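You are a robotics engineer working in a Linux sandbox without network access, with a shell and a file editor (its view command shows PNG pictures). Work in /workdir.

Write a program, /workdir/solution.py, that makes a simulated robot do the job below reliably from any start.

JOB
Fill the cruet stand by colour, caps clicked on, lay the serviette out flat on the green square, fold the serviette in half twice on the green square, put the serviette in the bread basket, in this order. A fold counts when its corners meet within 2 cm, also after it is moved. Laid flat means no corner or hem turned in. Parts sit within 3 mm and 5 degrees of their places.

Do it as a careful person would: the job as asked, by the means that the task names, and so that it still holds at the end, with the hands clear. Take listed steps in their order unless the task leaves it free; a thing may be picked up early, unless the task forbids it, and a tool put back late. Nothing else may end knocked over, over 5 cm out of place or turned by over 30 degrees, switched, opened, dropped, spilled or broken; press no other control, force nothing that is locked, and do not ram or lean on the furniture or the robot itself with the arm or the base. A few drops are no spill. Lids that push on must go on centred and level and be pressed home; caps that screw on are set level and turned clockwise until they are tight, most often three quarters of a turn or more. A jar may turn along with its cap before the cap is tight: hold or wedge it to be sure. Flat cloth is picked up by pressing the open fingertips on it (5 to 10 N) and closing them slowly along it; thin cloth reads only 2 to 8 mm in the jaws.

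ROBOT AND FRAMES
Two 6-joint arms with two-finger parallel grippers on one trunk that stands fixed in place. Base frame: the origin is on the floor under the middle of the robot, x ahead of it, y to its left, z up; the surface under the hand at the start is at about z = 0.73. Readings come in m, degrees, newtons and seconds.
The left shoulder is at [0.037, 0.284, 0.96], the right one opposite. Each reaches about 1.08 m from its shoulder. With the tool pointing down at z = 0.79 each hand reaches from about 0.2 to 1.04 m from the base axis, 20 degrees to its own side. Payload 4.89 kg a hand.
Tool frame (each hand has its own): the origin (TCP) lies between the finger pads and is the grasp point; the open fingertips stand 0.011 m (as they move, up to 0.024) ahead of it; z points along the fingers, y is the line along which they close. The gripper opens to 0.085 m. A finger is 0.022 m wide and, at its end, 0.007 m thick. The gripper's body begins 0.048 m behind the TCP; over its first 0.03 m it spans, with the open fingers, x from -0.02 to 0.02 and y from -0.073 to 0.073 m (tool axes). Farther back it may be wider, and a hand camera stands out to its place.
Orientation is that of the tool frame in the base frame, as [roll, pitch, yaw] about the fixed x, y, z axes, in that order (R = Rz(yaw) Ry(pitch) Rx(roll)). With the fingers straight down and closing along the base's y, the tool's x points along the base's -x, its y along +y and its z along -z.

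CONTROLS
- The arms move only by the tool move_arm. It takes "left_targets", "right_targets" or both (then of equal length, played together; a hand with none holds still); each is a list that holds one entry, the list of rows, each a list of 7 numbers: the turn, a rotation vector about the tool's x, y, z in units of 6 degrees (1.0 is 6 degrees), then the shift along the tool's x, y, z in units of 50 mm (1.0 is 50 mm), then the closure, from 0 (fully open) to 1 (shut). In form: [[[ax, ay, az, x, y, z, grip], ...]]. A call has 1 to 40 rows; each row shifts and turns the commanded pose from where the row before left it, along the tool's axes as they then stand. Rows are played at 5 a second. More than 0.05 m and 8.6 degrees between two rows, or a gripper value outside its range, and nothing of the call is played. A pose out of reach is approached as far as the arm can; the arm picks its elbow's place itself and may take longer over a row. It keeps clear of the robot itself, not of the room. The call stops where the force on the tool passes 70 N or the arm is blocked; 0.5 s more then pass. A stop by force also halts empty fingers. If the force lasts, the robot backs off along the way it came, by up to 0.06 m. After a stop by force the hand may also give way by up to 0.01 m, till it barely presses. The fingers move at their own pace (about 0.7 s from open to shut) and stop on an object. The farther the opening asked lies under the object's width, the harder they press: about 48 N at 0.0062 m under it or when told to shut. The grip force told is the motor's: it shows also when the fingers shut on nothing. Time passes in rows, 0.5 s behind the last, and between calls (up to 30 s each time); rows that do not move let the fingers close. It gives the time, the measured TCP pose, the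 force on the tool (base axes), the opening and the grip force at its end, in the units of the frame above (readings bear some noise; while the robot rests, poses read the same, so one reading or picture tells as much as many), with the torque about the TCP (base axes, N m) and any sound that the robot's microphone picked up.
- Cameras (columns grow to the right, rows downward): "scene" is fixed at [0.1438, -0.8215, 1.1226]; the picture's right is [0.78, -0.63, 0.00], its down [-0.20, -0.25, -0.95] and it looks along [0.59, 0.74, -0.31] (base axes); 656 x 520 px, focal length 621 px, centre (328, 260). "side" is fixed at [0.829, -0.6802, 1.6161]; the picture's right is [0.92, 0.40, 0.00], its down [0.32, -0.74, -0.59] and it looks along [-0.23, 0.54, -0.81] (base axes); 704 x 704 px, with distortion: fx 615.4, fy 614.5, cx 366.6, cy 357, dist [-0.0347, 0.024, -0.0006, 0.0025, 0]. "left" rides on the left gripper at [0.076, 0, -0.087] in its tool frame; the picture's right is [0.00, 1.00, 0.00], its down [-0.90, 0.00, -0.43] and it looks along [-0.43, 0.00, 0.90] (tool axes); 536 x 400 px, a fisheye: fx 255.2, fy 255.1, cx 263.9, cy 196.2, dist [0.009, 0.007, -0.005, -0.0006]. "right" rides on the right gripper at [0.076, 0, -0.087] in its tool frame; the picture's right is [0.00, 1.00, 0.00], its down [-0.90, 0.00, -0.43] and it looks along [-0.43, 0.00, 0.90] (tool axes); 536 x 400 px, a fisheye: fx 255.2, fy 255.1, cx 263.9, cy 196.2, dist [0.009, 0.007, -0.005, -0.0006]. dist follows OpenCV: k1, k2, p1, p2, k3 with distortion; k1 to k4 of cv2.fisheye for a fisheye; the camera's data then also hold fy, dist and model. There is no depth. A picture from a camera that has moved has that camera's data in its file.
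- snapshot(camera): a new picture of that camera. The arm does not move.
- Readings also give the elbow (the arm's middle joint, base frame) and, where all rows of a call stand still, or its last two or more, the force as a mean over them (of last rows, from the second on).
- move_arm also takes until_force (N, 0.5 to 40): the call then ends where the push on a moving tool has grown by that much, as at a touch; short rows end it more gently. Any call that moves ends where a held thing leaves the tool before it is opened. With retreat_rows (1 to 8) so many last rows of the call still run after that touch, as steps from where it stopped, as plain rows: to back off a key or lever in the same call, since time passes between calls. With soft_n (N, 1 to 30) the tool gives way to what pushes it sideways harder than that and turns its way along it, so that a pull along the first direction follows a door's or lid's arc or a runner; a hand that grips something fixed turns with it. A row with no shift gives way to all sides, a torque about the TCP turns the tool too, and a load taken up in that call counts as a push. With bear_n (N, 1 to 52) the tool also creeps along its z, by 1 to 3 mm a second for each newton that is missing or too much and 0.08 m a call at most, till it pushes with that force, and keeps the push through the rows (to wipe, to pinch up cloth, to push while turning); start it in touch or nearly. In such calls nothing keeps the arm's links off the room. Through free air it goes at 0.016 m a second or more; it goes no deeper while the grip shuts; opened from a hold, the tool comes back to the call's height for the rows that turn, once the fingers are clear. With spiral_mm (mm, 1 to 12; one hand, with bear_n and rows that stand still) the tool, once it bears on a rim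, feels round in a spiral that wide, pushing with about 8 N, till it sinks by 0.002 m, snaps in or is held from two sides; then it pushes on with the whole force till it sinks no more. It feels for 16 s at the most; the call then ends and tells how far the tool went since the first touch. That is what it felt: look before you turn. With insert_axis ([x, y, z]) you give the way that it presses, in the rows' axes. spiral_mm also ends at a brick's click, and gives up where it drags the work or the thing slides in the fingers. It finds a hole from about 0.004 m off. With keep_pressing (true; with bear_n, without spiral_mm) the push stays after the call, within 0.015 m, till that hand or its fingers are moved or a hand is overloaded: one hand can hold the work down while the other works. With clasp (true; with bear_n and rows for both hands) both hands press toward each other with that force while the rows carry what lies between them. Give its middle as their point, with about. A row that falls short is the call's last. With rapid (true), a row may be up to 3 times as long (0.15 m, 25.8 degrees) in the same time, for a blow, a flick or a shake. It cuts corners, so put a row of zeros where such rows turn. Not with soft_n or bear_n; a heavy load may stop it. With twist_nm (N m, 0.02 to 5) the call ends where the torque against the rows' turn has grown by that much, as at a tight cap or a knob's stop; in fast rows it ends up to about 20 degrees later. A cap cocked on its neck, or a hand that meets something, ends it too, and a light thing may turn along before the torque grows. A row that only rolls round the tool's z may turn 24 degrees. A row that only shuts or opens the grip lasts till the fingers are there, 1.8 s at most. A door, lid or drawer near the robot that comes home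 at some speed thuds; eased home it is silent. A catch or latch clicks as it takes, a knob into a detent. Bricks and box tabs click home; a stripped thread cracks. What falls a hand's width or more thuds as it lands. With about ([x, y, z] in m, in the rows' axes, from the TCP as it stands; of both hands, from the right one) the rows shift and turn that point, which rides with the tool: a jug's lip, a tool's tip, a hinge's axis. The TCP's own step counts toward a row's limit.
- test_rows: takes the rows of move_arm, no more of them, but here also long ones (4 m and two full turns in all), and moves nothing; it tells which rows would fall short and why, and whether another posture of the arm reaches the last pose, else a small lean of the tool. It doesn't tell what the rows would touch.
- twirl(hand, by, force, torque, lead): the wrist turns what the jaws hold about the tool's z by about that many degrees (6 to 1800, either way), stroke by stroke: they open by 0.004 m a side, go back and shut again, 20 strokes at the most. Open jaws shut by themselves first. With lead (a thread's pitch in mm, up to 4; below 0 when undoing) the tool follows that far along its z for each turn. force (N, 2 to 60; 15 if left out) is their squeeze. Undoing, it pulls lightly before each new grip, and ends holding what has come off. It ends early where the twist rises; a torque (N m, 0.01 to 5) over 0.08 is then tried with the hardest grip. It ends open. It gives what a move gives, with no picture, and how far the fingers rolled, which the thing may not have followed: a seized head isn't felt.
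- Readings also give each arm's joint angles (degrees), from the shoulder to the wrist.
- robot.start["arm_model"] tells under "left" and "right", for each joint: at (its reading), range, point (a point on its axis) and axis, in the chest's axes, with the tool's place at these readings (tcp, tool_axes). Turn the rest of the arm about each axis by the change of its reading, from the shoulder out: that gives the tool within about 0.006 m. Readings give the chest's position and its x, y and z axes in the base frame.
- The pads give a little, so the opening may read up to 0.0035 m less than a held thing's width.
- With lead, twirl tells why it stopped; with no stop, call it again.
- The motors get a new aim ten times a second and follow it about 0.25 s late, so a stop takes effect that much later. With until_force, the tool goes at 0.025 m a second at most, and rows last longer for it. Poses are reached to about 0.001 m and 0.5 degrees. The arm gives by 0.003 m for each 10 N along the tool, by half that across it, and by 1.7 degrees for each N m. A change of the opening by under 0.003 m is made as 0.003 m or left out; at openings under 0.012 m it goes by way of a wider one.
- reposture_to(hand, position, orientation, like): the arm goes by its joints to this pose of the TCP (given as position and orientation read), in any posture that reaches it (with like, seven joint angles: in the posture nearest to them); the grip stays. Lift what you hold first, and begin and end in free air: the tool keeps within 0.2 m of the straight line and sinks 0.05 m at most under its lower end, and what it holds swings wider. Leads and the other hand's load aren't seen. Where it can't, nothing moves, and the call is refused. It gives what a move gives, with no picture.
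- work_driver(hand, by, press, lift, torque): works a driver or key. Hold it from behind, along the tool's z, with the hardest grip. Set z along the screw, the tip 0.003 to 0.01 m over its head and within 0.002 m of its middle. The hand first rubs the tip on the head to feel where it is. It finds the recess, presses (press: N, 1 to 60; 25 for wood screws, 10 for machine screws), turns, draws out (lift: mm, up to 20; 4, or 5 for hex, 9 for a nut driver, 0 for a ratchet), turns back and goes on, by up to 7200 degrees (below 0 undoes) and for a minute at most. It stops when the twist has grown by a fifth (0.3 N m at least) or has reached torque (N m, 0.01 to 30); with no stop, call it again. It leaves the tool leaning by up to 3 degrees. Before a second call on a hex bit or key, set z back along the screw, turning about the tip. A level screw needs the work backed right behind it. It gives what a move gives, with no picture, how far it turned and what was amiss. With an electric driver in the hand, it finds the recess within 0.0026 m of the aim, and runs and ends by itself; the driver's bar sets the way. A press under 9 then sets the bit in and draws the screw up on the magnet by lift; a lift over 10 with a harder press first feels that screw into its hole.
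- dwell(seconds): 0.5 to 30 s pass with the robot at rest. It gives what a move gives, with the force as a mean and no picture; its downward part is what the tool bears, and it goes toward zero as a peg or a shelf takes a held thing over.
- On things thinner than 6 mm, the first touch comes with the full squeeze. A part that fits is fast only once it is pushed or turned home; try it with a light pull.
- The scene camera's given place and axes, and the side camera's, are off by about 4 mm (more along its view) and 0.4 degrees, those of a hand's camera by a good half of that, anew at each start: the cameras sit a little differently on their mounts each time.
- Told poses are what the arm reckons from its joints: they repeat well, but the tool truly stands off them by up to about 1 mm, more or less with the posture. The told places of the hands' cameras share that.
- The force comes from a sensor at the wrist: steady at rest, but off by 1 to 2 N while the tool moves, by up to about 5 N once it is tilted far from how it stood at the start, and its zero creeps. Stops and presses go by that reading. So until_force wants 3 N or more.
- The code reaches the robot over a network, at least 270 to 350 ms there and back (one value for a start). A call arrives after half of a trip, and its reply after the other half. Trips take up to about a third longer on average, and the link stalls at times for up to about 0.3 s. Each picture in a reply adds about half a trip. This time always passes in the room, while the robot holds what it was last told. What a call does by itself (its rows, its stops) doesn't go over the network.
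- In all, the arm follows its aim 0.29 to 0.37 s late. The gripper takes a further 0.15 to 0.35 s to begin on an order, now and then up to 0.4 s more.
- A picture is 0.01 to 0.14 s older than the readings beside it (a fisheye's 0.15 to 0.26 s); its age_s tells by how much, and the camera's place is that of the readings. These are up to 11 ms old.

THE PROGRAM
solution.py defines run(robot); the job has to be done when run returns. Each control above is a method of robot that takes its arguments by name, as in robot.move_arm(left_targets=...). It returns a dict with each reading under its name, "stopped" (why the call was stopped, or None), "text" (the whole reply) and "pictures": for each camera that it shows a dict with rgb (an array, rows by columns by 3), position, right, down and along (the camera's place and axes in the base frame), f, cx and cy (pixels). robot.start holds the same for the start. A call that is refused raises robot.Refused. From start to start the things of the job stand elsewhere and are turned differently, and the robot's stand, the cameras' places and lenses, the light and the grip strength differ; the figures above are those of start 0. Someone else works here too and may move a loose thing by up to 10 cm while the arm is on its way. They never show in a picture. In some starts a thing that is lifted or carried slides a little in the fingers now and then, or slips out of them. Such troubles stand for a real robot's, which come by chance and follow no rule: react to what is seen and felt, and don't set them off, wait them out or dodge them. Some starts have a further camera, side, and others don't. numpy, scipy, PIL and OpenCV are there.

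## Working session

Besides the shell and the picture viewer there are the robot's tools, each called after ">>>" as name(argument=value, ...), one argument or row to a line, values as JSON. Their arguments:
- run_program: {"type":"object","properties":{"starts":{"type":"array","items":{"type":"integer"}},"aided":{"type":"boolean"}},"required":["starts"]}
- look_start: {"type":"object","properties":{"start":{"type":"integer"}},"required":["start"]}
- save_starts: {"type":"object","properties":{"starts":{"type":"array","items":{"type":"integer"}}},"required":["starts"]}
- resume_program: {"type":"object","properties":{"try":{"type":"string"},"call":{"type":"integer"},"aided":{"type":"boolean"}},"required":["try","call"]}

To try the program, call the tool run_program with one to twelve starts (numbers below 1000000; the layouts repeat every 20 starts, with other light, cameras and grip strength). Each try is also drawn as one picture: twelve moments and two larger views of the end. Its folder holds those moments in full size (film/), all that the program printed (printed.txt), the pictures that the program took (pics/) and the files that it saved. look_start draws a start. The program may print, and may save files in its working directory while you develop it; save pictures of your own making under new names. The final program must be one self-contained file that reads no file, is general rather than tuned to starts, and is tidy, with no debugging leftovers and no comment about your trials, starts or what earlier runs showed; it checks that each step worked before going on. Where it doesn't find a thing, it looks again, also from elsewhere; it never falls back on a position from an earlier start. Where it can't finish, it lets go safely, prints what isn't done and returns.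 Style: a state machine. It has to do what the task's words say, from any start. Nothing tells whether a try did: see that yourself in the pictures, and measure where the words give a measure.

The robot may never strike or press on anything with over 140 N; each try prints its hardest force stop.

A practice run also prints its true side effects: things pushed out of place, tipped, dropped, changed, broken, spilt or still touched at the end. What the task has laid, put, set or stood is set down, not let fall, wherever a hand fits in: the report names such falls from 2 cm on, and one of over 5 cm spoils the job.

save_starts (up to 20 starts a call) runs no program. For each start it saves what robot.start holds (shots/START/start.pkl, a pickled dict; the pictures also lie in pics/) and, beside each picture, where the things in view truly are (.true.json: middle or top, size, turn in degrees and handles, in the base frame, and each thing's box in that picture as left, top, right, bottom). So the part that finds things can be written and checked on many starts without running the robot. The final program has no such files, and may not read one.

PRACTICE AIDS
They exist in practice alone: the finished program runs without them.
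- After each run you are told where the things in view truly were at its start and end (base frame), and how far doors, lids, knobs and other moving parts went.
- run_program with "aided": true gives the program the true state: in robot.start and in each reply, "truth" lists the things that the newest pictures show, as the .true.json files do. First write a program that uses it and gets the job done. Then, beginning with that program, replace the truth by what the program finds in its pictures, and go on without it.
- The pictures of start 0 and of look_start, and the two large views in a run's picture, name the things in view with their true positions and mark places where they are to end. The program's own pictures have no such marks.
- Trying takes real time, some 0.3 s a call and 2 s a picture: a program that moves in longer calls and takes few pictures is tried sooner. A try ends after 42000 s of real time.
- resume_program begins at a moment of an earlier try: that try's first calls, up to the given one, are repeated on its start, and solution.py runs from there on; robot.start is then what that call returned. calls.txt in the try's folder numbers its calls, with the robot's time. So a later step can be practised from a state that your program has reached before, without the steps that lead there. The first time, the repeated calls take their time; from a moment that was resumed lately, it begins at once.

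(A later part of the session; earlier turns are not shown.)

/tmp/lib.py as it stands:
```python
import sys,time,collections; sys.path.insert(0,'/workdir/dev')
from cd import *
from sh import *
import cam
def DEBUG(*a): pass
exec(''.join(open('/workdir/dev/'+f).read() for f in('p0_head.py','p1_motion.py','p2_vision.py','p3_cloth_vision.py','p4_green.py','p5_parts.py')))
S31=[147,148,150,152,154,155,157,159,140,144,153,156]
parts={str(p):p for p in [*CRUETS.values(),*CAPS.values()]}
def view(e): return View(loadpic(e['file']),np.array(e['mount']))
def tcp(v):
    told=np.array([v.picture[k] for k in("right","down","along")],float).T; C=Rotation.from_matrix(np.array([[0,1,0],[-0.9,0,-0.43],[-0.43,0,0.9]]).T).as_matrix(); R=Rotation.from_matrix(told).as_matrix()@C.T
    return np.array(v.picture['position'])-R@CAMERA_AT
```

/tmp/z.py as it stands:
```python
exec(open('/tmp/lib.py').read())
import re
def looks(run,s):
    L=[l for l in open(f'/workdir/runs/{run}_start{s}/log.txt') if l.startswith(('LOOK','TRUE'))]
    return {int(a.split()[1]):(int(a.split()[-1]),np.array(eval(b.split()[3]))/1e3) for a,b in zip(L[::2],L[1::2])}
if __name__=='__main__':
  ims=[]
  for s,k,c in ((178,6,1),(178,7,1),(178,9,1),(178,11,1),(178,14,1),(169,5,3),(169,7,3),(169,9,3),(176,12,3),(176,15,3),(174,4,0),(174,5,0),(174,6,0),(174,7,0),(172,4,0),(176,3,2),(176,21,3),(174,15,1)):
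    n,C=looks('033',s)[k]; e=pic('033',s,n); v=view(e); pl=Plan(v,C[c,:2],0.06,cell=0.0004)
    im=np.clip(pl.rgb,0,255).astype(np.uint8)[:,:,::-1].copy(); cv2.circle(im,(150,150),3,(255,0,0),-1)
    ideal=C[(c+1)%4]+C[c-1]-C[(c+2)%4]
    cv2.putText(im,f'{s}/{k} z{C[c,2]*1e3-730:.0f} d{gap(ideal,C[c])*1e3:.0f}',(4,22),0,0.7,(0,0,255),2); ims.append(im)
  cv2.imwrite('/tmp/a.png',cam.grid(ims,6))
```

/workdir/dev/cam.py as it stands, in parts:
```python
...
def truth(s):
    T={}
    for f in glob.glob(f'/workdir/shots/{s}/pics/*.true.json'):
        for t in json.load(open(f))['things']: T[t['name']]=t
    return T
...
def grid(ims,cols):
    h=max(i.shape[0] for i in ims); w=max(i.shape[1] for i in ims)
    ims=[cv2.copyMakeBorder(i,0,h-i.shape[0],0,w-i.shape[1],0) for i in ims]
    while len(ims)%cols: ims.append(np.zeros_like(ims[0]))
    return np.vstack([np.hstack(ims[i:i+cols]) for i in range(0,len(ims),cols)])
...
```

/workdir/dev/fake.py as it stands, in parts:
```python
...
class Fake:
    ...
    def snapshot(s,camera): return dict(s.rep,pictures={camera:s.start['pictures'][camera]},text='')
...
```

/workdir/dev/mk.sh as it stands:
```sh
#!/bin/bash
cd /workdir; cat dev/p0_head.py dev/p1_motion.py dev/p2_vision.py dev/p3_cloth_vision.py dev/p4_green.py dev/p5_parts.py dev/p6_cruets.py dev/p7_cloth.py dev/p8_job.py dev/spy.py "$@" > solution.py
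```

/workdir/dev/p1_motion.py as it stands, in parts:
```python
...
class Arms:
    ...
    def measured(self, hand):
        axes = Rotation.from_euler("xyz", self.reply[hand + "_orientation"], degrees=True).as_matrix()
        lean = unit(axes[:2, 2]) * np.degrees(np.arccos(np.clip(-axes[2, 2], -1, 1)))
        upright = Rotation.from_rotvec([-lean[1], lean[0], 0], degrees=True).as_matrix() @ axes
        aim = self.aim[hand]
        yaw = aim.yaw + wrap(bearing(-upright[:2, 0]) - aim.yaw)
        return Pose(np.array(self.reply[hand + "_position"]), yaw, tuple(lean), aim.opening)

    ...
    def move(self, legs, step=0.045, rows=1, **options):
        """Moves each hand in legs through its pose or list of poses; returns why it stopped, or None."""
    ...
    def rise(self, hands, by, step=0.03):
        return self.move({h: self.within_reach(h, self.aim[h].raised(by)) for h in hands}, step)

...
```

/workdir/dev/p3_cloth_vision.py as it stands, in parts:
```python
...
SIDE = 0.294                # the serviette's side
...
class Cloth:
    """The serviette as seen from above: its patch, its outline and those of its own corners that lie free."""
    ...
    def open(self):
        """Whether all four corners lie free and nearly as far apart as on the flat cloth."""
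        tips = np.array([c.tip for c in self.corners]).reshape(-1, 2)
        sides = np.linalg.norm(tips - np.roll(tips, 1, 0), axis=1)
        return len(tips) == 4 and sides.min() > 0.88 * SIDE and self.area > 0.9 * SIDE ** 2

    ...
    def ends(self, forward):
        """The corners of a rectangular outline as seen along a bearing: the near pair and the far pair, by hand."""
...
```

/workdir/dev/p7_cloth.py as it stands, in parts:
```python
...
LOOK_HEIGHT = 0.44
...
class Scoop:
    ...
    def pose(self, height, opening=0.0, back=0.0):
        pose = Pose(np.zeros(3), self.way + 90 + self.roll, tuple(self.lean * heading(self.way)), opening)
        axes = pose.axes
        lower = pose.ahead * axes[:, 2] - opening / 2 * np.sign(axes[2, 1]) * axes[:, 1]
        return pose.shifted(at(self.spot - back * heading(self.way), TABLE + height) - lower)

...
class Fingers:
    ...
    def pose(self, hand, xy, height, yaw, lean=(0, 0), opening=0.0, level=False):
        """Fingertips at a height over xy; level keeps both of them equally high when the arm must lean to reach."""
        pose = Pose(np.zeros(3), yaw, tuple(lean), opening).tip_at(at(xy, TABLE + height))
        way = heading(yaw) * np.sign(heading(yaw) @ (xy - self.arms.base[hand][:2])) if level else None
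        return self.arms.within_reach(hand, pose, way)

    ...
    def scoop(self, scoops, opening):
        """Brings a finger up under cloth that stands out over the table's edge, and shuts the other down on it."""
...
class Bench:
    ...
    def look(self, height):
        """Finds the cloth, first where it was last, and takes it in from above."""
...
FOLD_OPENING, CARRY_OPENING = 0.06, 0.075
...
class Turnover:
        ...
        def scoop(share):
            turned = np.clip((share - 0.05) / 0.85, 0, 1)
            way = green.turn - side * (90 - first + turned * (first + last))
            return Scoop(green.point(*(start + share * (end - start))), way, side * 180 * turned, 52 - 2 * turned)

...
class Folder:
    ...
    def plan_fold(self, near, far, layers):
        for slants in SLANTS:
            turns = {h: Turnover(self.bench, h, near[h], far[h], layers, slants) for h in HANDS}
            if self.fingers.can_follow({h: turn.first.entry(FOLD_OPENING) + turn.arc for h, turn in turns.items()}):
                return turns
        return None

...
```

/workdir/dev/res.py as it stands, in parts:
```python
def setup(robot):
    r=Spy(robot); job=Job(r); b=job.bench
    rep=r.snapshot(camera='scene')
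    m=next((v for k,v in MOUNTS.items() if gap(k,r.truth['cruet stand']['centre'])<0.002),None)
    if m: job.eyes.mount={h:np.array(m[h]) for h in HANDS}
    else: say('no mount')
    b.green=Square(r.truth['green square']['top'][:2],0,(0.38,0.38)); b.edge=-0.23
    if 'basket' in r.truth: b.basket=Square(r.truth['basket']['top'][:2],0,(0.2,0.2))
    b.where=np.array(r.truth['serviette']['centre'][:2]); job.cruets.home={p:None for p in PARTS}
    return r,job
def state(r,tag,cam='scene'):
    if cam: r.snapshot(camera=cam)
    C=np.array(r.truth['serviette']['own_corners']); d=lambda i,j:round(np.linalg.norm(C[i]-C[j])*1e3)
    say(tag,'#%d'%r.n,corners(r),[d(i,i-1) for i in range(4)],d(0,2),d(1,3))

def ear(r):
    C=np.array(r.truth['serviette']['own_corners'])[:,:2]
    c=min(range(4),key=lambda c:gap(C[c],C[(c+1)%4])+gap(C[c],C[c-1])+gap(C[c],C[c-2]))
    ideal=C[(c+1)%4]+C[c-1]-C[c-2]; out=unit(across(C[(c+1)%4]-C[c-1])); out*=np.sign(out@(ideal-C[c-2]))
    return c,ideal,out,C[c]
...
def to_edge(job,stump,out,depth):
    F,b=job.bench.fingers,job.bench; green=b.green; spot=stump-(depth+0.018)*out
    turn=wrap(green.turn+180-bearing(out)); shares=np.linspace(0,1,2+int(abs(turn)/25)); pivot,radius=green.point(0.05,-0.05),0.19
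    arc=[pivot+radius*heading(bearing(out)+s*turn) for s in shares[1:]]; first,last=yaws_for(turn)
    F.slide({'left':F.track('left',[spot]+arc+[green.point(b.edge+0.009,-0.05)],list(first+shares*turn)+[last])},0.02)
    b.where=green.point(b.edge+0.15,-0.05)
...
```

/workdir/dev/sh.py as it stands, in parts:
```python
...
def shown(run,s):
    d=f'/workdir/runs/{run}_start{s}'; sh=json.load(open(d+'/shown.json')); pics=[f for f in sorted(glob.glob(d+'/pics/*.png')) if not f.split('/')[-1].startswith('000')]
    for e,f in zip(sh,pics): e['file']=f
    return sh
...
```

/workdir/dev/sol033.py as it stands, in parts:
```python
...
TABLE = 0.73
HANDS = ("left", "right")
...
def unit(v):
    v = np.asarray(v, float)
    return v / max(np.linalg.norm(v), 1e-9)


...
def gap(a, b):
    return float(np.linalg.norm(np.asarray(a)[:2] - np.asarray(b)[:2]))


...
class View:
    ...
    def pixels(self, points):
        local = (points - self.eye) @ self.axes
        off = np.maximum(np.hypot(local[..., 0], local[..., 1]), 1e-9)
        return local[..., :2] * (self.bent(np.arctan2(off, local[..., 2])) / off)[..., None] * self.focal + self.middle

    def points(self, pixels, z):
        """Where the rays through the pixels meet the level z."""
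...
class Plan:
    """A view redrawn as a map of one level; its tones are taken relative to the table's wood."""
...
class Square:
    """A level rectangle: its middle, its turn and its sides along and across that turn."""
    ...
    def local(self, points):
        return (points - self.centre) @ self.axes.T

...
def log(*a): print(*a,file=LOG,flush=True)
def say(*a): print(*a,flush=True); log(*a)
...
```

View /tmp/a.png

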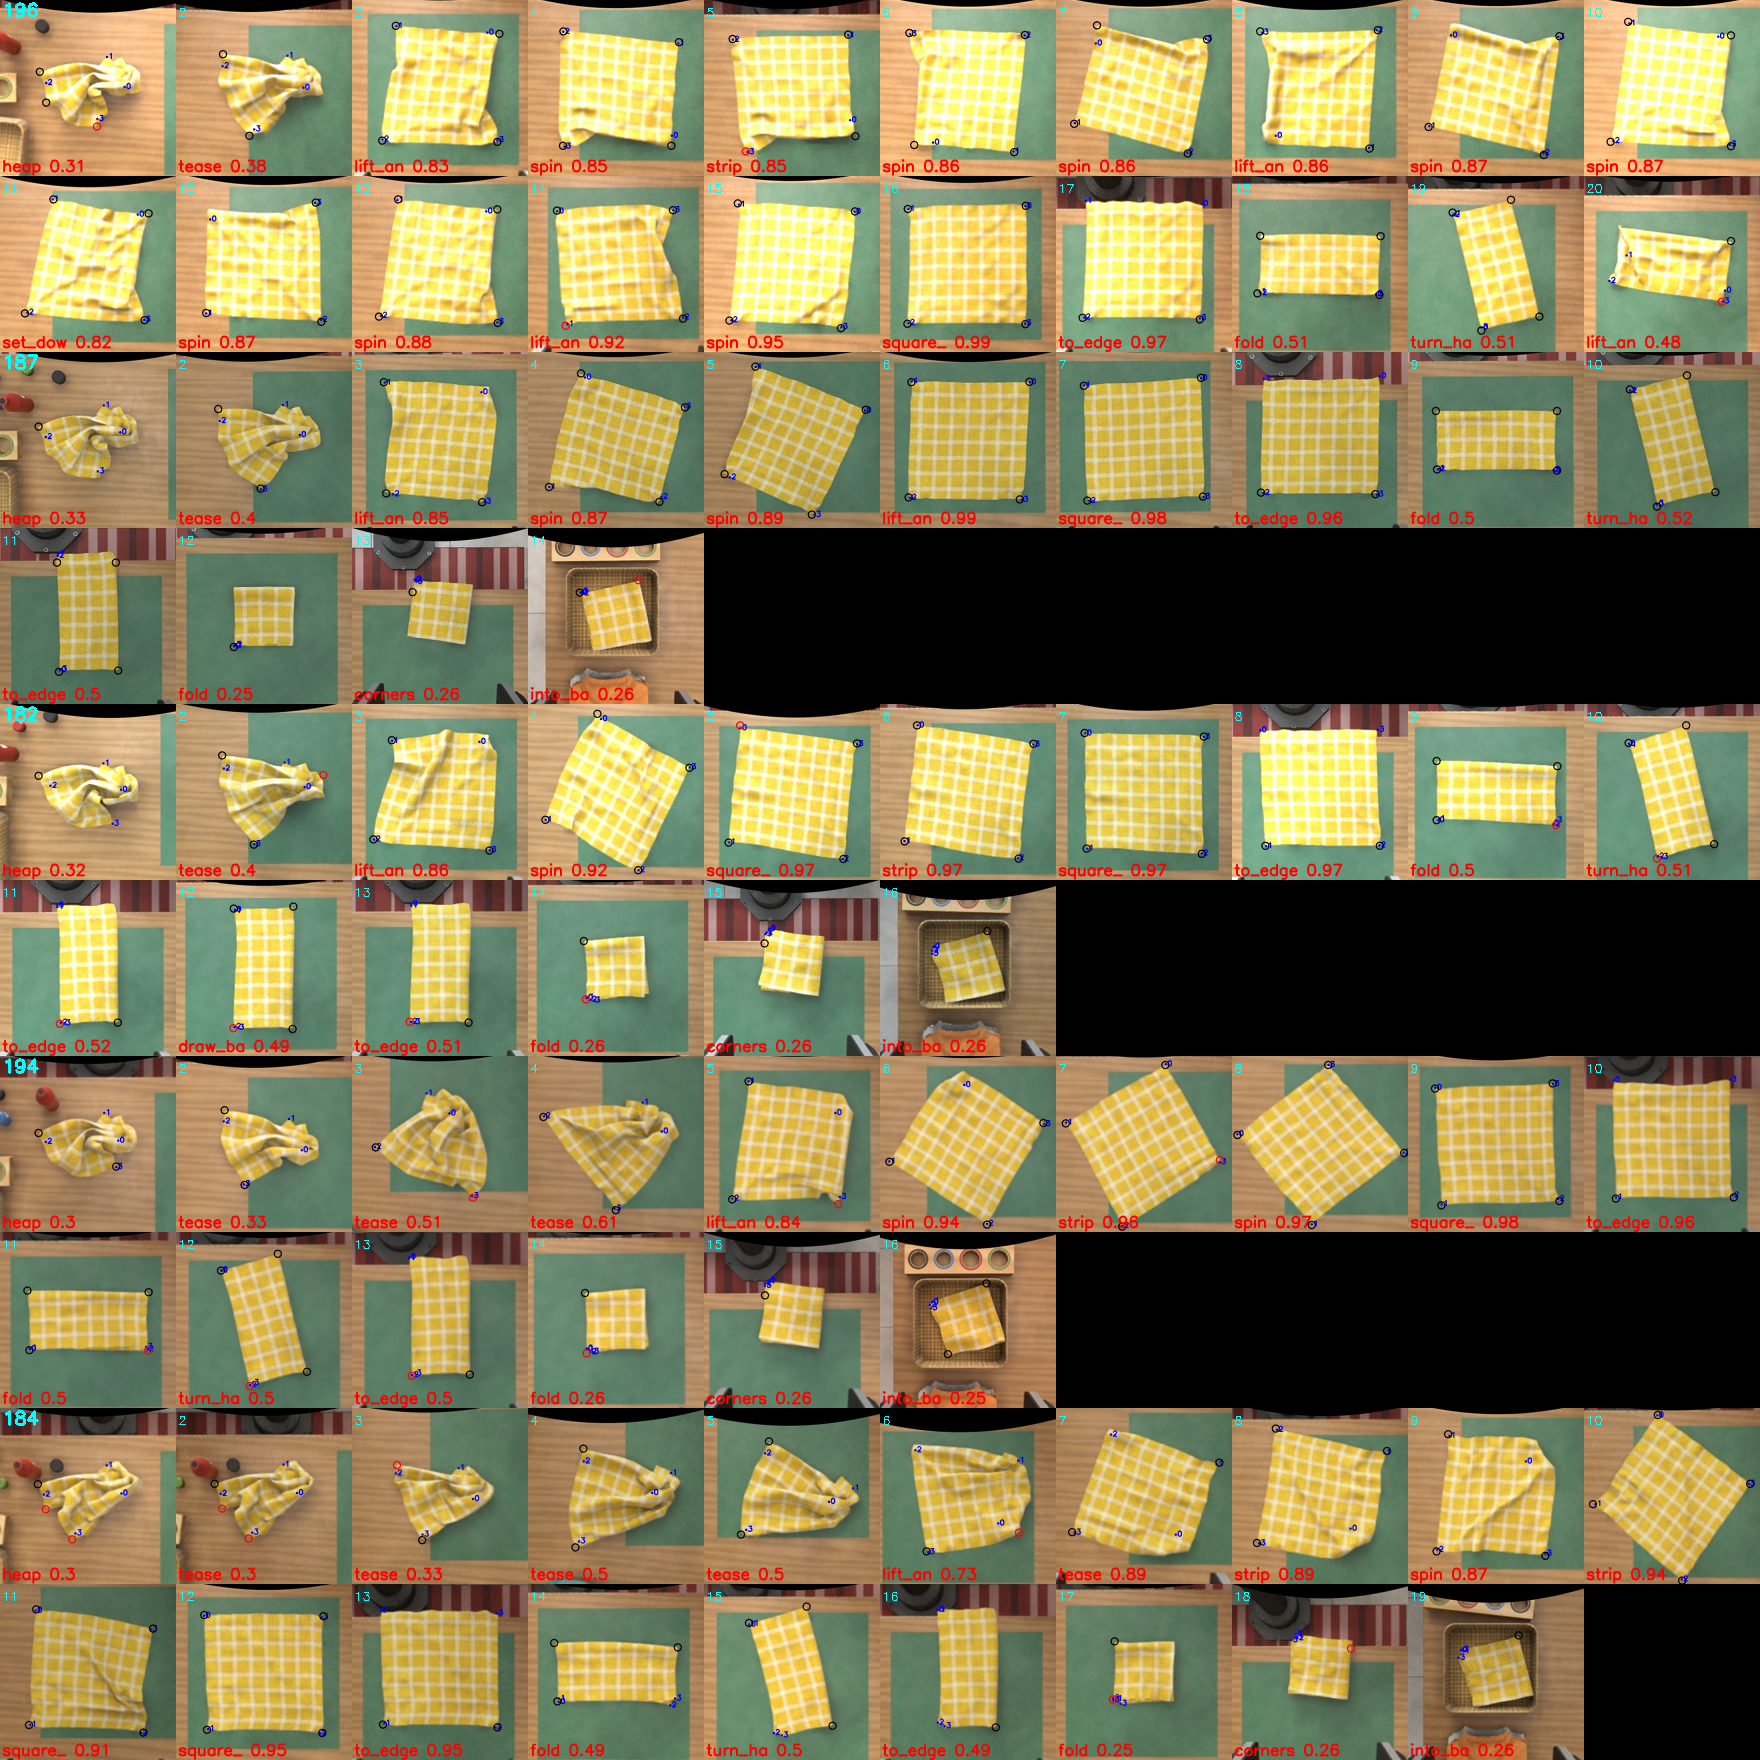

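```bash
cd /workdir; for s in 184 194 182 189 185 180; do python3 - <<E
import re
L=open('runs/045_start$s/log.txt').read().split('\n')
i=[k for k,l in enumerate(L) if l.startswith('DO to_edge')][0]
print('==',$s)
for l in L[i-3:]:
    if l.startswith('TRUE'): print('   ',l[5:110])
    if l.startswith('DO'): print(l)
E
done
```

```text
== 184
    0.95 0.737 [[456,152,731],[739,162,734],[750,442,731],[460,446,731]] sides [294, 283, 280, 290] diags 413
DO to_edge call 142
    0.95 0.737 [[355,155,718],[637,164,734],[647,442,731],[362,446,719]] sides [291, 283, 278, 285] diags 410
DO fold call 157
    0.49 0.746 [[643,163,732],[635,163,732],[652,441,731],[635,453,741]] sides [290, 8, 279, 23] diags 278 29
DO turn_half call 170
    0.5 0.746 [[440,192,732],[438,200,732],[711,253,731],[717,273,741]] sides [289, 8, 278, 23] diags 278 289
DO to_edge call 208
    0.49 0.746 [[355,227,728],[356,232,728],[637,228,731],[646,245,741]] sides [292, 5, 281, 22] diags 282 29
DO fold call 218
    0.25 0.747 [[647,230,732],[644,237,734],[642,230,731],[656,248,735]] sides [20, 8, 8, 23] diags 5 16
DO corners_to_edge call 234
    0.26 0.748 [[340,245,723],[346,248,727],[350,249,711],[355,234,732]] sides [21, 8, 17, 26] diags 16 17
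DO into_basket call 244
    0.26 0.757 [[707,-444,736],[710,-438,737],[705,-440,735],[726,-450,739]] sides [20, 7, 6, 24] diags 5 20
== 194
    0.98 0.739 [[516,101,731],[807,117,731],[794,408,735],[507,395,731]] sides [294, 291, 291, 287] diags 414
DO to_edge call 118
    0.96 0.737 [[401,105,721],[694,112,731],[689,403,735],[400,397,728]] sides [292, 293, 291, 289] diags 415
DO fold call 134
    0.5 0.744 [[694,110,732],[692,112,731],[695,404,733],[689,401,737]] sides [291, 3, 292, 8] diags 294 289
DO turn_half call 147
    0.5 0.744 [[487,143,732],[489,144,731],[774,215,733],[769,221,737]] sides [293, 2, 294, 9] diags 296 290
DO to_edge call 170
    0.5 0.744 [[403,174,727],[406,173,724],[698,181,733],[694,188,737]] sides [292, 4, 292, 9] diags 295 289
DO fold call 180
    0.26 0.747 [[700,194,731],[700,196,733],[709,203,733],[708,209,733]] sides [17, 3, 11, 6] diags 13 15
DO corners_to_edge call 196
    0.26 0.747 [[390,211,725],[392,212,727],[397,201,724],[403,201,728]] sides [17, 3, 12, 7] diags 12 16
DO into_basket call 206
    0.25 0.774 [[750,-491,736],[748,-489,737],[757,-497,738],[765,-494,740]] sides [16, 3, 12, 9] diags 9 18
== 182
    0.97 0.738 [[546,5,731],[834,10,731],[846,296,731],[555,301,731]] sides [296, 288, 286, 291] diags 418 40
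DO to_edge call 92
    0.97 0.737 [[454,5,718],[744,20,731],[742,303,731],[453,299,722]] sides [294, 291, 283, 289] diags 415 40
DO fold call 107
    0.5 0.745 [[744,18,735],[741,20,731],[754,307,731],[745,312,735]] sides [294, 5, 287, 11] diags 289 292
DO turn_half call 120
    0.51 0.744 [[540,41,734],[543,44,731],[822,113,731],[823,123,735]] sides [295, 5, 287, 11] diags 291 291
DO to_edge call 143
    0.52 0.744 [[454,73,732],[458,73,728],[747,82,731],[749,90,734]] sides [295, 6, 289, 9] diags 293 292
DO draw_back call 151
    0.49 0.742 [[540,84,735],[543,84,731],[833,83,731],[835,91,733]] sides [295, 5, 290, 8] diags 293 292
DO to_edge call 159
    0.51 0.742 [[451,76,730],[456,76,725],[746,75,731],[747,82,733]] sides [296, 7, 290, 7] diags 295 291
DO fold call 167
    0.26 0.746 [[753,84,731],[752,87,733],[758,94,731],[760,102,732]] sides [19, 4, 9, 8] diags 11 17
DO corners_to_edge call 183
    0.26 0.746 [[440,101,721],[441,101,726],[450,94,720],[454,91,729]] sides [19, 5, 13, 10] diags 12 17
DO into_basket call 193
    0.26 0.755 [[810,-600,735],[808,-598,737],[819,-603,735],[827,-603,740]] sides [18, 3, 12, 9] diags 9 20
== 189
    0.99 0.738 [[796,345,731],[503,352,731],[492,58,731],[779,53,731]] sides [292, 293, 294, 287] diags 418 4
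DO to_edge call 77
    0.97 0.737 [[695,351,731],[401,347,728],[403,55,721],[691,61,731]] sides [290, 294, 292, 288] diags 416 4
DO fold call 92
    0.49 0.745 [[700,351,731],[696,353,731],[694,60,731],[690,62,731]] sides [289, 4, 293, 4] diags 291 291
DO turn_half call 105
    0.51 0.744 [[770,162,731],[770,167,731],[486,93,731],[487,97,731]] sides [290, 5, 293, 4] diags 292 292
DO to_edge call 128
    0.51 0.746 [[695,130,731],[695,134,732],[403,124,724],[407,123,722]] sides [288, 4, 292, 5] diags 292 288
DO fold call 137
    0.26 0.747 [[706,149,731],[707,153,732],[702,142,732],[699,144,736]] sides [10, 4, 12, 5] diags 8 13
DO corners_to_edge call 153
    0.26 0.746 [[396,150,722],[399,149,726],[389,156,724],[389,159,730]] sides [14, 5, 12, 7] diags 9 15
DO into_basket call 163
    0.25 0.762 [[777,-554,737],[785,-552,737],[772,-551,739],[768,-547,740]] sides [12, 8, 13, 6] diags 6 18
== 185
    0.97 0.736 [[568,404,731],[567,116,732],[857,108,731],[861,400,731]] sides [293, 288, 290, 292] diags 414
DO to_edge call 57
    0.97 0.737 [[460,393,716],[452,106,724],[744,101,731],[745,391,731]] sides [285, 287, 292, 290] diags 408
DO fold call 73
    0.52 0.739 [[747,392,731],[747,96,732],[750,100,731],[745,390,731]] sides [3, 296, 5, 290] diags 292 294
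DO turn_half call 86
    0.52 0.736 [[824,212,732],[535,144,732],[537,142,731],[821,213,731]] sides [3, 297, 3, 293] diags 295 294
DO to_edge call 109
    0.5 0.736 [[748,185,732],[454,177,726],[456,176,722],[746,187,731]] sides [3, 294, 5, 290] diags 292 292
DO fold call 117
    0.25 0.75 [[756,195,732],[747,192,738],[750,191,740],[754,195,731]] sides [2, 11, 4, 11] diags 11 10
DO corners_to_edge call 133
    0.25 0.748 [[449,190,727],[450,205,731],[445,197,729],[451,192,723]] sides [5, 16, 10, 10] diags 8 15
DO into_basket call 143
    0.24 0.76 [[809,-498,736],[802,-481,736],[806,-495,736],[811,-497,735]] sides [2, 18, 15, 5] diags 4 18
== 180
    0.98 0.737 [[844,499,731],[549,473,734],[576,190,731],[867,210,731]] sides [290, 296, 284, 292] diags 409
DO to_edge call 97
    0.96 0.736 [[745,493,731],[449,492,726],[458,210,715],[742,203,731]] sides [290, 296, 282, 285] diags 403
DO fold call 112
    0.5 0.746 [[745,496,731],[750,496,731],[746,206,732],[742,204,731]] sides [292, 5, 290, 5] diags 290 292
DO turn_half call 125
    0.51 0.745 [[821,299,731],[822,294,732],[540,227,733],[537,229,731]] sides [292, 5, 290, 4] diags 290 292
DO to_edge call 158
    0.5 0.746 [[748,270,731],[746,265,732],[457,258,727],[455,259,726]] sides [293, 5, 289, 2] diags 291 291
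DO fold call 167
    0.27 0.746 [[736,269,731],[736,264,731],[741,256,736],[744,259,736]] sides [14, 5, 11, 4] diags 15 11
DO corners_to_edge call 183
    0.26 0.746 [[458,279,722],[452,280,724],[442,276,723],[444,273,728]] sides [16, 6, 11, 6] diags 16 11
DO into_basket call 193
    0.25 0.77 [[829,-389,735],[824,-390,735],[813,-397,736],[813,-396,737]] sides [18, 5, 13, 1] diags 18 13
```

```bash
cd /workdir; cat > dev/mkmounts.py <<'E'
import json,glob,sys
M={}
for f in sorted(glob.glob(f'/workdir/runs/{sys.argv[1]}_start*/shown.json')):
    sh=json.load(open(f)); m={h:[round(x,5) for x in [e for e in sh if e['hand']==h][-1]['mount']] for h in('left','right')}
    M[tuple([e for e in sh if 'cruet stand' in e['truth']][-1]['truth']['cruet stand']['centre'][:2])]=m
open('/workdir/dev/mounts.py','w').write('MOUNTS='+repr(M)+'\n')
E
cp dev/mounts.py dev/mounts033.py; python3 dev/mkmounts.py 045
python3 - <<'E'
s=open('/workdir/dev/res.py').read()
open('/workdir/dev/res0.py','w').write(s[:s.index('def ear(r)')])
E
cat > dev/e29.py <<'E'
def run(robot):
    r,job=setup(robot); b,arms,F,D=job.bench,job.arms,job.bench.fingers,job.folder
    state(r,'start',None); job.layers=2; D.loose=-90.0
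    cl=b.look(LOOK_HEIGHT); D.to_edge(cl,2); cl=b.look(LOOK_HEIGHT); state(r,'edge',None)
    near,far=D.ends(cl); turns=D.plan_fold(near,far,2); say('near',near,'far',far)
    F.scoop({h:t.first for h,t in turns.items()},FOLD_OPENING); state(r,'gripped')
    for k in range(6):
        arms.move({h:t.arc[k] for h,t in turns.items()},0.02); state(r,'arc%d'%k); say('     ',[(np.round(arms.measured(h).p*1e3)) for h in HANDS])
        if k>=3:
            for h in HANDS: r.snapshot(camera=h)
    sc={h:t.last for h,t in turns.items()}
    arms.move({h:s.pose(0.012,0.015) for h,s in sc.items()},rows=3); state(r,'opened')
    arms.move({h:s.pose(0.012,0.015,0.03) for h,s in sc.items()},0.012); state(r,'out')
    arms.move({h:s.pose(0.062,0.015,0.04) for h,s in sc.items()},0.012); state(r,'up')
E
dev/mk.sh dev/lab7.py dev/mounts.py dev/res0.py dev/e29.py
```

```text
(no output)
```

>>> resume_program(
  try="045_start194",
  call=170,
  aided=true,
)

```text
start 194: the program ran to its end; ended at 407 s after 55 calls; force stops 0; side effects: none; picture: runs/046_start194/film.png
truly, at the start (base frame, m): cruet stand middle [0.653, -0.423, 0.742], turned -90.0 degrees; oil cruet middle [0.521, -0.503, 0.78], turned -91.0 degrees; vinegar cruet middle [0.487, -0.199, 0.78], turned -60.0 degrees; salt cruet middle [0.528, -0.316, 0.757], turned -115.0 degrees; pepper cruet middle [0.576, -0.468, 0.757], turned -79.0 degrees; oil cap middle [0.516, -0.38, 0.739], turned 155.0 degrees; vinegar cap middle [0.58, -0.386, 0.739], turned -94.0 degrees; salt cap middle [0.459, -0.564, 0.739], turned 161.0 degrees; pepper cap middle [0.464, -0.33, 0.739], turned -164.0 degrees; serviette middle [0.581, -0.086, 0.747], its own corners [[0.581, -0.032, 0.731],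 [0.512, -0.067, 0.732], [0.584, -0.213, 0.731], [0.647, -0.037, 0.732]], 30% lying open; green square top [0.65, 0.25, 0.73], turned -90.0 degrees; basket top [0.803, -0.42, 0.734], turned -90.0 degrees; bread basket middle [0.803, -0.42, 0.75], turned -90.0 degrees
truly, at the end (base frame, m): cruet stand middle [0.653, -0.423, 0.742], turned -90.0 degrees; oil cruet middle [0.521, -0.503, 0.78], turned -91.0 degrees; vinegar cruet middle [0.487, -0.199, 0.78], turned -60.0 degrees; salt cruet middle [0.528, -0.316, 0.757], turned -115.0 degrees; pepper cruet middle [0.576, -0.468, 0.757], turned -79.0 degrees; oil cap middle [0.516, -0.38, 0.739], turned 155.0 degrees; vinegar cap middle [0.58, -0.386, 0.739], turned -94.0 degrees; salt cap middle [0.459, -0.564, 0.739], turned 161.0 degrees; pepper cap middle [0.464, -0.33, 0.739], turned -164.0 degrees; serviette middle [0.63, 0.267, 0.734], its own corners [[0.704, 0.198, 0.733], [0.702, 0.199, 0.733], [0.711, 0.205, 0.733], [0.708, 0.211, 0.733]], 25% lying open; green square top [0.65, 0.25, 0.73], turned -90.0 degrees; basket top [0.803, -0.42, 0.734], turned -90.0 degrees; teal t-shirt middle [1.032, -0.029, 0.752], its own corners (two of the hem, then the upper outer ends) [[1.074, -0.048, 0.731], [1.039, -0.014, 0.752], [1.116, -0.095, 0.733], [1.064, 0.046, 0.731]], the middle of its top edge [0.932, -0.106, 0.734], 24% lying open; peg middle [1.095, 0.295, 0.738], turned 5.0 degrees
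start #1 [[487,143,732],[489,144,731],[774,215,733],[769,221,737]] [293, 2, 294, 9] 296 290
edge #25 [[402,173,726],[406,172,724],[698,182,733],[694,188,736]] [293, 5, 292, 8] 296 289
near {'left': array([-0.25168044,  0.0720623 ]), 'right': array([-0.2461544 , -0.07325837])} far {'left': array([0.04230745, 0.07473063]), 'right': array([ 0.04783024, -0.07025272])}
gripped #31 [[407,177,753],[409,178,751],[696,182,733],[691,188,736]] [285, 3, 288, 8] 290 283
arc0 #33 [[406,176,761],[407,177,759],[696,182,733],[691,188,736]] [286, 2, 290, 8] 291 285
      [array([400., 314., 757.]), array([401., 183., 756.])]
arc1 #35 [[418,174,778],[420,176,776],[696,182,733],[691,188,736]] [277, 3, 279, 8] 282 274
      [array([413., 316., 773.]), array([413., 181., 773.])]
arc2 #37 [[478,173,819],[478,174,817],[696,182,733],[691,188,736]] [229, 2, 234, 8] 235 228
      [array([475., 316., 817.]), array([473., 182., 818.])]
arc3 #39 [[545,173,816],[544,175,815],[696,182,733],[691,188,736]] [167, 2, 173, 8] 173 167
      [array([540., 316., 818.]), array([545., 184., 817.])]
arc4 #43 [[635,176,821],[637,180,820],[696,182,733],[692,188,736]] [103, 5, 105, 8] 107 101
      [array([632., 317., 817.]), array([642., 186., 818.])]
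arc5 #47 [[683,179,762],[685,181,761],[699,182,733],[696,187,735]] [31, 3, 31, 6] 33 29
      [array([680., 317., 758.]), array([691., 186., 758.])]
opened #51 [[686,183,760],[685,184,761],[699,182,733],[696,188,736]] [26, 2, 31, 7] 30 28
out #53 [[704,198,733],[702,199,733],[711,205,733],[708,211,733]] [14, 2, 11, 7] 10 13
up #55 [[704,198,733],[702,199,733],[711,205,733],[708,211,733]] [14, 2, 11, 7] 10 13
```

```bash
cd /workdir; cat > dev/e29.py <<'E'
def run(robot):
    r,job=setup(robot); b,arms,F,D=job.bench,job.arms,job.bench.fingers,job.folder
    job.layers=2; D.loose=-90.0
    cl=b.look(LOOK_HEIGHT); D.to_edge(cl,2); cl=b.look(LOOK_HEIGHT); state(r,'edge',None)
    near,far=D.ends(cl); turns=D.plan_fold(near,far,2)
    F.scoop({h:t.first for h,t in turns.items()},FOLD_OPENING)
    arms.move({h:t.arc[:2] for h,t in turns.items()},0.015); arms.move({h:t.arc[2:] for h,t in turns.items()},0.022); state(r,'arc')
    for h in HANDS: r.snapshot(camera=h)
    sc={h:t.last for h,t in turns.items()}; rise={'left':0.016,'right':0.0}
    arms.move({h:s.pose(0.012,0.02) for h,s in sc.items()},rows=3); state(r,'opened')
    for k in (1,2,3):
        arms.move({h:s.pose(0.012+rise[h]*min(k,2)/2,0.02,0.01*k) for h,s in sc.items()},0.012); state(r,'out')
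    arms.move({h:s.pose(0.062,0.02,0.04) for h,s in sc.items()},0.012); state(r,'up')
E
dev/mk.sh dev/lab7.py dev/mounts.py dev/res0.py dev/e29.py; python3 - <<'E'
import sys; sys.path.insert(0,'dev')
from cam import *
fs=sorted(glob.glob('runs/046_start194/pics/*.png')); print([f.split('/')[-1] for f in fs])
fs=[f for f in fs if 'left' in f or 'right' in f][-6:]
cv2.imwrite('/tmp/a.png',grid([cv2.imread(f) for f in fs[0::2]+fs[1::2]],3))
E
```

```text
['206_left.png', '207_scene.png', '209_left.png', '232_left.png', '238_scene.png', '240_scene.png', '242_scene.png', '244_scene.png', '246_scene.png', '247_left.png', '248_right.png', '250_scene.png', '251_left.png', '252_right.png', '254_scene.png', '255_left.png', '256_right.png', '258_scene.png', '260_scene.png', '262_scene.png']
```

View /tmp/a.png

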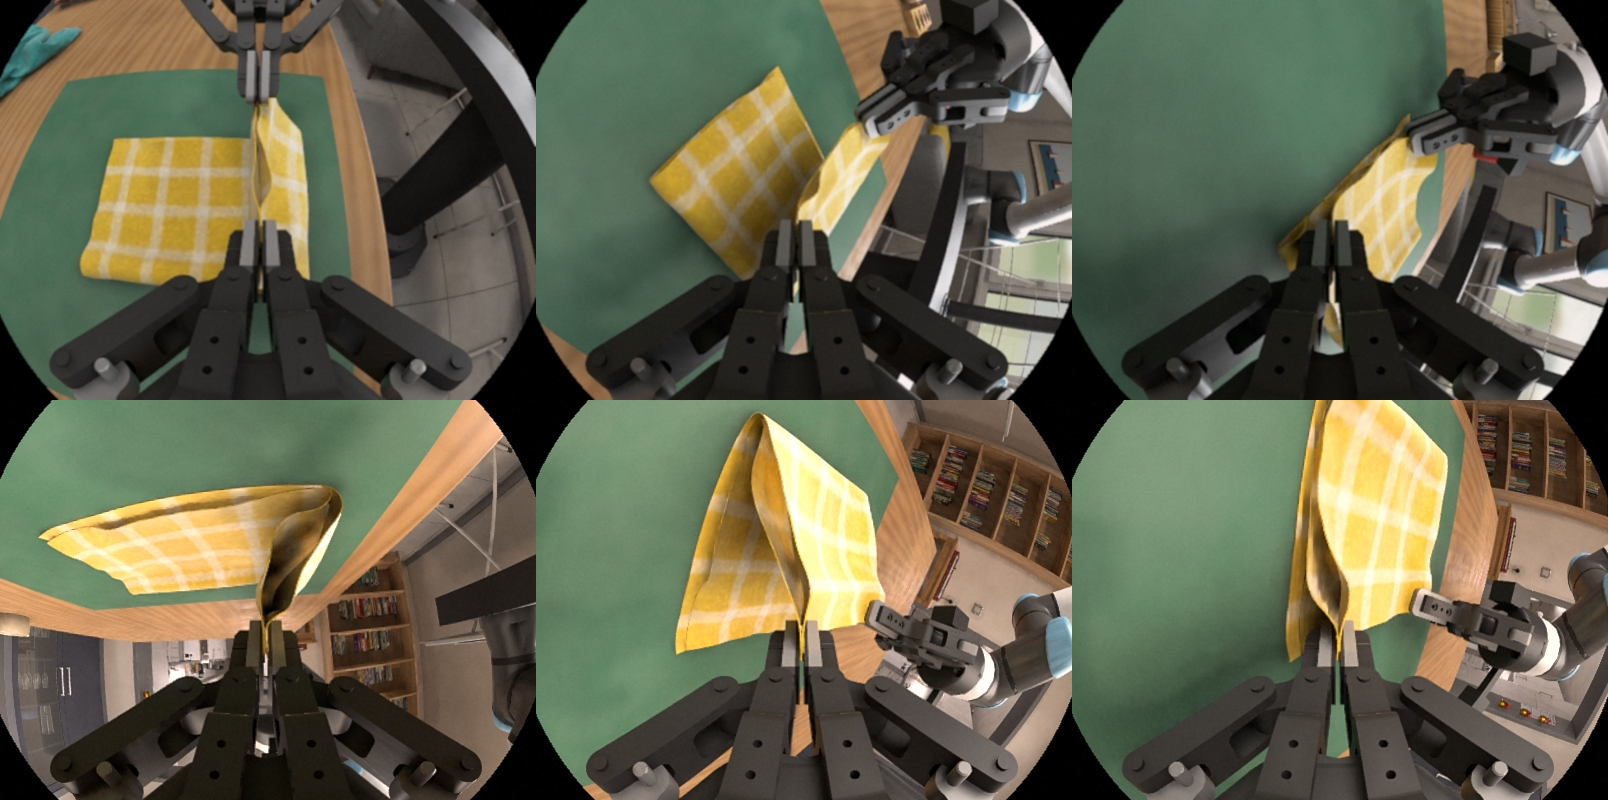

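>>> resume_program(
  try="045_start194",
  call=170,
  aided=true,
)

```text
start 194: the program ran to its end; ended at 402 s after 45 calls; force stops 0; side effects: none; picture: runs/047_start194/film.png
truly, at the start (base frame, m): cruet stand middle [0.653, -0.423, 0.742], turned -90.0 degrees; oil cruet middle [0.521, -0.503, 0.78], turned -91.0 degrees; vinegar cruet middle [0.487, -0.199, 0.78], turned -60.0 degrees; salt cruet middle [0.528, -0.316, 0.757], turned -115.0 degrees; pepper cruet middle [0.576, -0.468, 0.757], turned -79.0 degrees; oil cap middle [0.516, -0.38, 0.739], turned 155.0 degrees; vinegar cap middle [0.58, -0.386, 0.739], turned -94.0 degrees; salt cap middle [0.459, -0.564, 0.739], turned 161.0 degrees; pepper cap middle [0.464, -0.33, 0.739], turned -164.0 degrees; serviette middle [0.581, -0.086, 0.747], its own corners [[0.581, -0.032, 0.731], [0.512, -0.067, 0.732], [0.584, -0.213, 0.731], [0.647, -0.037, 0.732]], 30% lying open; green square top [0.65, 0.25, 0.73], turned -90.0 degrees; basket top [0.803, -0.42, 0.734], turned -90.0 degrees; bread basket middle [0.803, -0.42, 0.75], turned -90.0 degrees
truly, at the end (base frame, m): cruet stand middle [0.653, -0.423, 0.742], turned -90.0 degrees; oil cruet middle [0.521, -0.503, 0.78], turned -91.0 degrees; vinegar cruet middle [0.487, -0.199, 0.78], turned -60.0 degrees; salt cruet middle [0.528, -0.316, 0.757], turned -115.0 degrees; pepper cruet middle [0.576, -0.468, 0.757], turned -79.0 degrees; oil cap middle [0.516, -0.38, 0.739], turned 155.0 degrees; vinegar cap middle [0.58, -0.386, 0.739], turned -94.0 degrees; salt cap middle [0.459, -0.564, 0.739], turned 161.0 degrees; pepper cap middle [0.464, -0.33, 0.739], turned -164.0 degrees; serviette middle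 [0.623, 0.246, 0.734], its own corners [[0.694, 0.172, 0.731], [0.691, 0.174, 0.732], [0.701, 0.182, 0.733], [0.699, 0.188, 0.733]], 25% lying open; green square top [0.65, 0.25, 0.73], turned -90.0 degrees; basket top [0.803, -0.42, 0.734], turned -90.0 degrees; teal t-shirt middle [1.032, -0.029, 0.752], its own corners (two of the hem, then the upper outer ends) [[1.074, -0.048, 0.731], [1.039, -0.014, 0.752], [1.116, -0.095, 0.733], [1.064, 0.046, 0.731]], the middle of its top edge [0.932, -0.106, 0.734], 24% lying open; peg middle [1.095, 0.295, 0.738], turned 5.0 degrees
edge #25 [[402,174,726],[406,173,724],[698,181,733],[694,188,737]] [293, 5, 292, 9] 296 289
arc #33 [[685,177,762],[688,180,761],[701,181,734],[699,187,735]] [32, 4, 30, 6] 32 29
opened #37 [[687,181,761],[685,182,761],[701,182,733],[699,188,735]] [29, 2, 32, 7] 31 30
out #39 [[687,177,757],[685,178,756],[701,182,733],[699,188,736]] [27, 2, 28, 7] 28 26
out #41 [[691,176,750],[689,177,750],[701,182,734],[699,188,735]] [21, 2, 21, 6] 20 21
out #43 [[694,172,731],[691,174,732],[701,182,733],[699,188,733]] [17, 4, 13, 6] 12 16
up #45 [[694,172,731],[691,174,732],[701,182,733],[699,188,733]] [17, 4, 13, 6] 12 16
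```

```bash
cd /workdir; cat > /tmp/ends.py <<'E'
exec(open('/tmp/z.py').read().split("if __name__")[0])
import glob
run=sys.argv[1]
for d in sorted(glob.glob(f'/workdir/runs/{run}_start*')):
    s=int(d.split('start')[-1]); G=np.array(cam.truth(s%20)['green square']['top'][:2]); green=Square(G,0,(0.38,0.38))
    L=[l.split() for l in open(d+'/log.txt') if l.startswith('LOOK')]; LK=looks(run,s)
    for l,l2 in zip(L,L[1:]):
        if l[2]!='to_edge' or l2[2]!='fold': continue
        n,C=LK[int(l[1])]; v=view(pic(run,s,n)); pl=Plan(v,C[:,:2].mean(0),0.32); cl=Cloth(pl,green.local(pl.xy)[...,0]>-0.23+0.006)
        near,far=cl.ends(0); near={h:far[h]+SIDE*unit(near[h]-far[h]) for h in HANDS}
        o=np.argsort(C[:,0]); out=[]
        for nm,est,T in(('near',near,C[o[:2]]),('far',far,C[o[2:]])):
            if abs(T[0,1]-T[1,1])>0.1: T=T[np.argsort(-T[:,1])]; out+=[nm,[((est[h]-t[:2])*1e3).round().astype(int).tolist() for h,t in zip(HANDS,T)]]
            else: out+=[nm,'R',((est['right']-T[:,:2].mean(0))*1e3).round().astype(int).tolist()]
        print(s,l[1],*out,'nearz',((C[o[:2],2]-0.731)*1e3).round(), 'w',round(gap(*near.values())*1e3),round(gap(*far.values())*1e3))
E
python3 /tmp/ends.py 045 | sort -k4,4 -s
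```

```text
180 12 near R [-2, 5] far R [1, -3] nearz [-5. -4.] w 145 147
181 21 near R [3, 1] far R [4, -4] nearz [2. 3.] w 146 147
182 13 near R [0, 3] far R [1, -7] nearz [-1. -6.] w 146 146
183 8 near R [-1, 0] far R [4, -1] nearz [-2. -7.] w 146 148
184 16 near R [0, 0] far R [8, -6] nearz [-3. -3.] w 148 144
185 8 near R [-1, 0] far R [1, -2] nearz [-5. -9.] w 147 149
186 7 near R [0, -5] far R [1, -3] nearz [-6. -4.] w 148 148
187 11 near R [-4, -3] far R [3, -1] nearz [ -4. -11.] w 147 148
189 11 near R [-4, 2] far R [0, -5] nearz [-7. -9.] w 147 146
192 11 near R [-2, 0] far R [1, -1] nearz [-2. -1.] w 147 148
194 13 near R [-1, 5] far R [2, -6] nearz [-4. -7.] w 145 146
189 8 near [[-1, -1], [-6, -1]] far [[-1, 1], [0, 0]] nearz [ -3. -10.] w 292 291
194 10 near [[-1, -3], [1, -2]] far [[4, -3], [1, -1]] nearz [ -3. -10.] w 291 289
184 13 near [[-12, 1], [-6, -1]] far [[-3, 9], [6, 1]] nearz [-13. -12.] w 293 287
182 8 near [[-4, -4], [-6, -3]] far [[1, 3], [-2, -4]] nearz [ -9. -13.] w 293 290
181 18 near [[-7, 8], [-2, -1]] far [[3, 0], [1, -1]] nearz [ -7. -16.] w 292 292
183 5 near [[-8, 4], [-1, 1]] far [[1, 5], [-1, -4]] nearz [ -9. -14.] w 297 290
185 5 near [[-8, 2], [0, 2]] far [[1, 0], [1, -5]] nearz [ -7. -15.] w 287 295
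186 4 near [[-8, 2], [-3, -2]] far [[0, -2], [-1, 2]] nearz [ -3. -14.] w 292 288
192 8 near [[-8, 2], [-4, 2]] far [[0, 3], [-1, -3]] nearz [ -7. -15.] w 294 291
196 17 near [[-8, 4], [-3, 1]] far [[0, 3], [0, -2]] nearz [ -6. -14.] w 293 294
187 8 near [[0, 0], [-6, -3]] far [[-2, 2], [2, -6]] nearz [ -8. -14.] w 293 291
180 9 near [[3, 5], [-9, -5]] far [[1, 4], [1, -1]] nearz [ -5. -16.] w 292 295
```

```bash
cd /workdir; cat > /tmp/e2.py <<'E'
exec(open('/tmp/z.py').read().split("if __name__")[0])
ims=[]
for s,k in ((180,12),(182,13),(189,11),(194,13),(186,7),(187,11),(181,21),(184,13)):
    G=np.array(cam.truth(s%20)['green square']['top'][:2]); green=Square(G,0,(0.38,0.38))
    n,C=looks('045',s)[k]; v=view(pic('045',s,n)); mid=np.array([C[:,0].mean(),C[:,1].min()+0.07]); pl=Plan(v,mid,0.32); cl=Cloth(pl,green.local(pl.xy)[...,0]>-0.23+0.006)
    near,far=cl.ends(0); near={h:far[h]+SIDE*unit(near[h]-far[h]) for h in HANDS}
    p2=Plan(v,mid,0.17,cell=0.0005); im=np.clip(p2.rgb,0,255).astype(np.uint8)[:,:,::-1].copy(); px=lambda q:tuple(map(int,((np.asarray(q)[:2]-p2.origin)/p2.cell)[::-1].round()))
    for q in C: cv2.circle(im,px(v.points(v.pixels(q),TABLE+0.001)),3,(255,0,0),-1)
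    for q in [*near.values(),*far.values()]: cv2.circle(im,px(q),3,(0,0,255),-1)
    im=im[:,140:540].copy(); cv2.putText(im,f'{s} eye {np.round(v.eye[:2]-mid,2)}',(4,340),0,0.7,(0,0,255),2); ims.append(im)
cv2.imwrite('/tmp/a.png',cam.grid(ims,4))
E
python3 /tmp/e2.py
```

```text
(no output)
```

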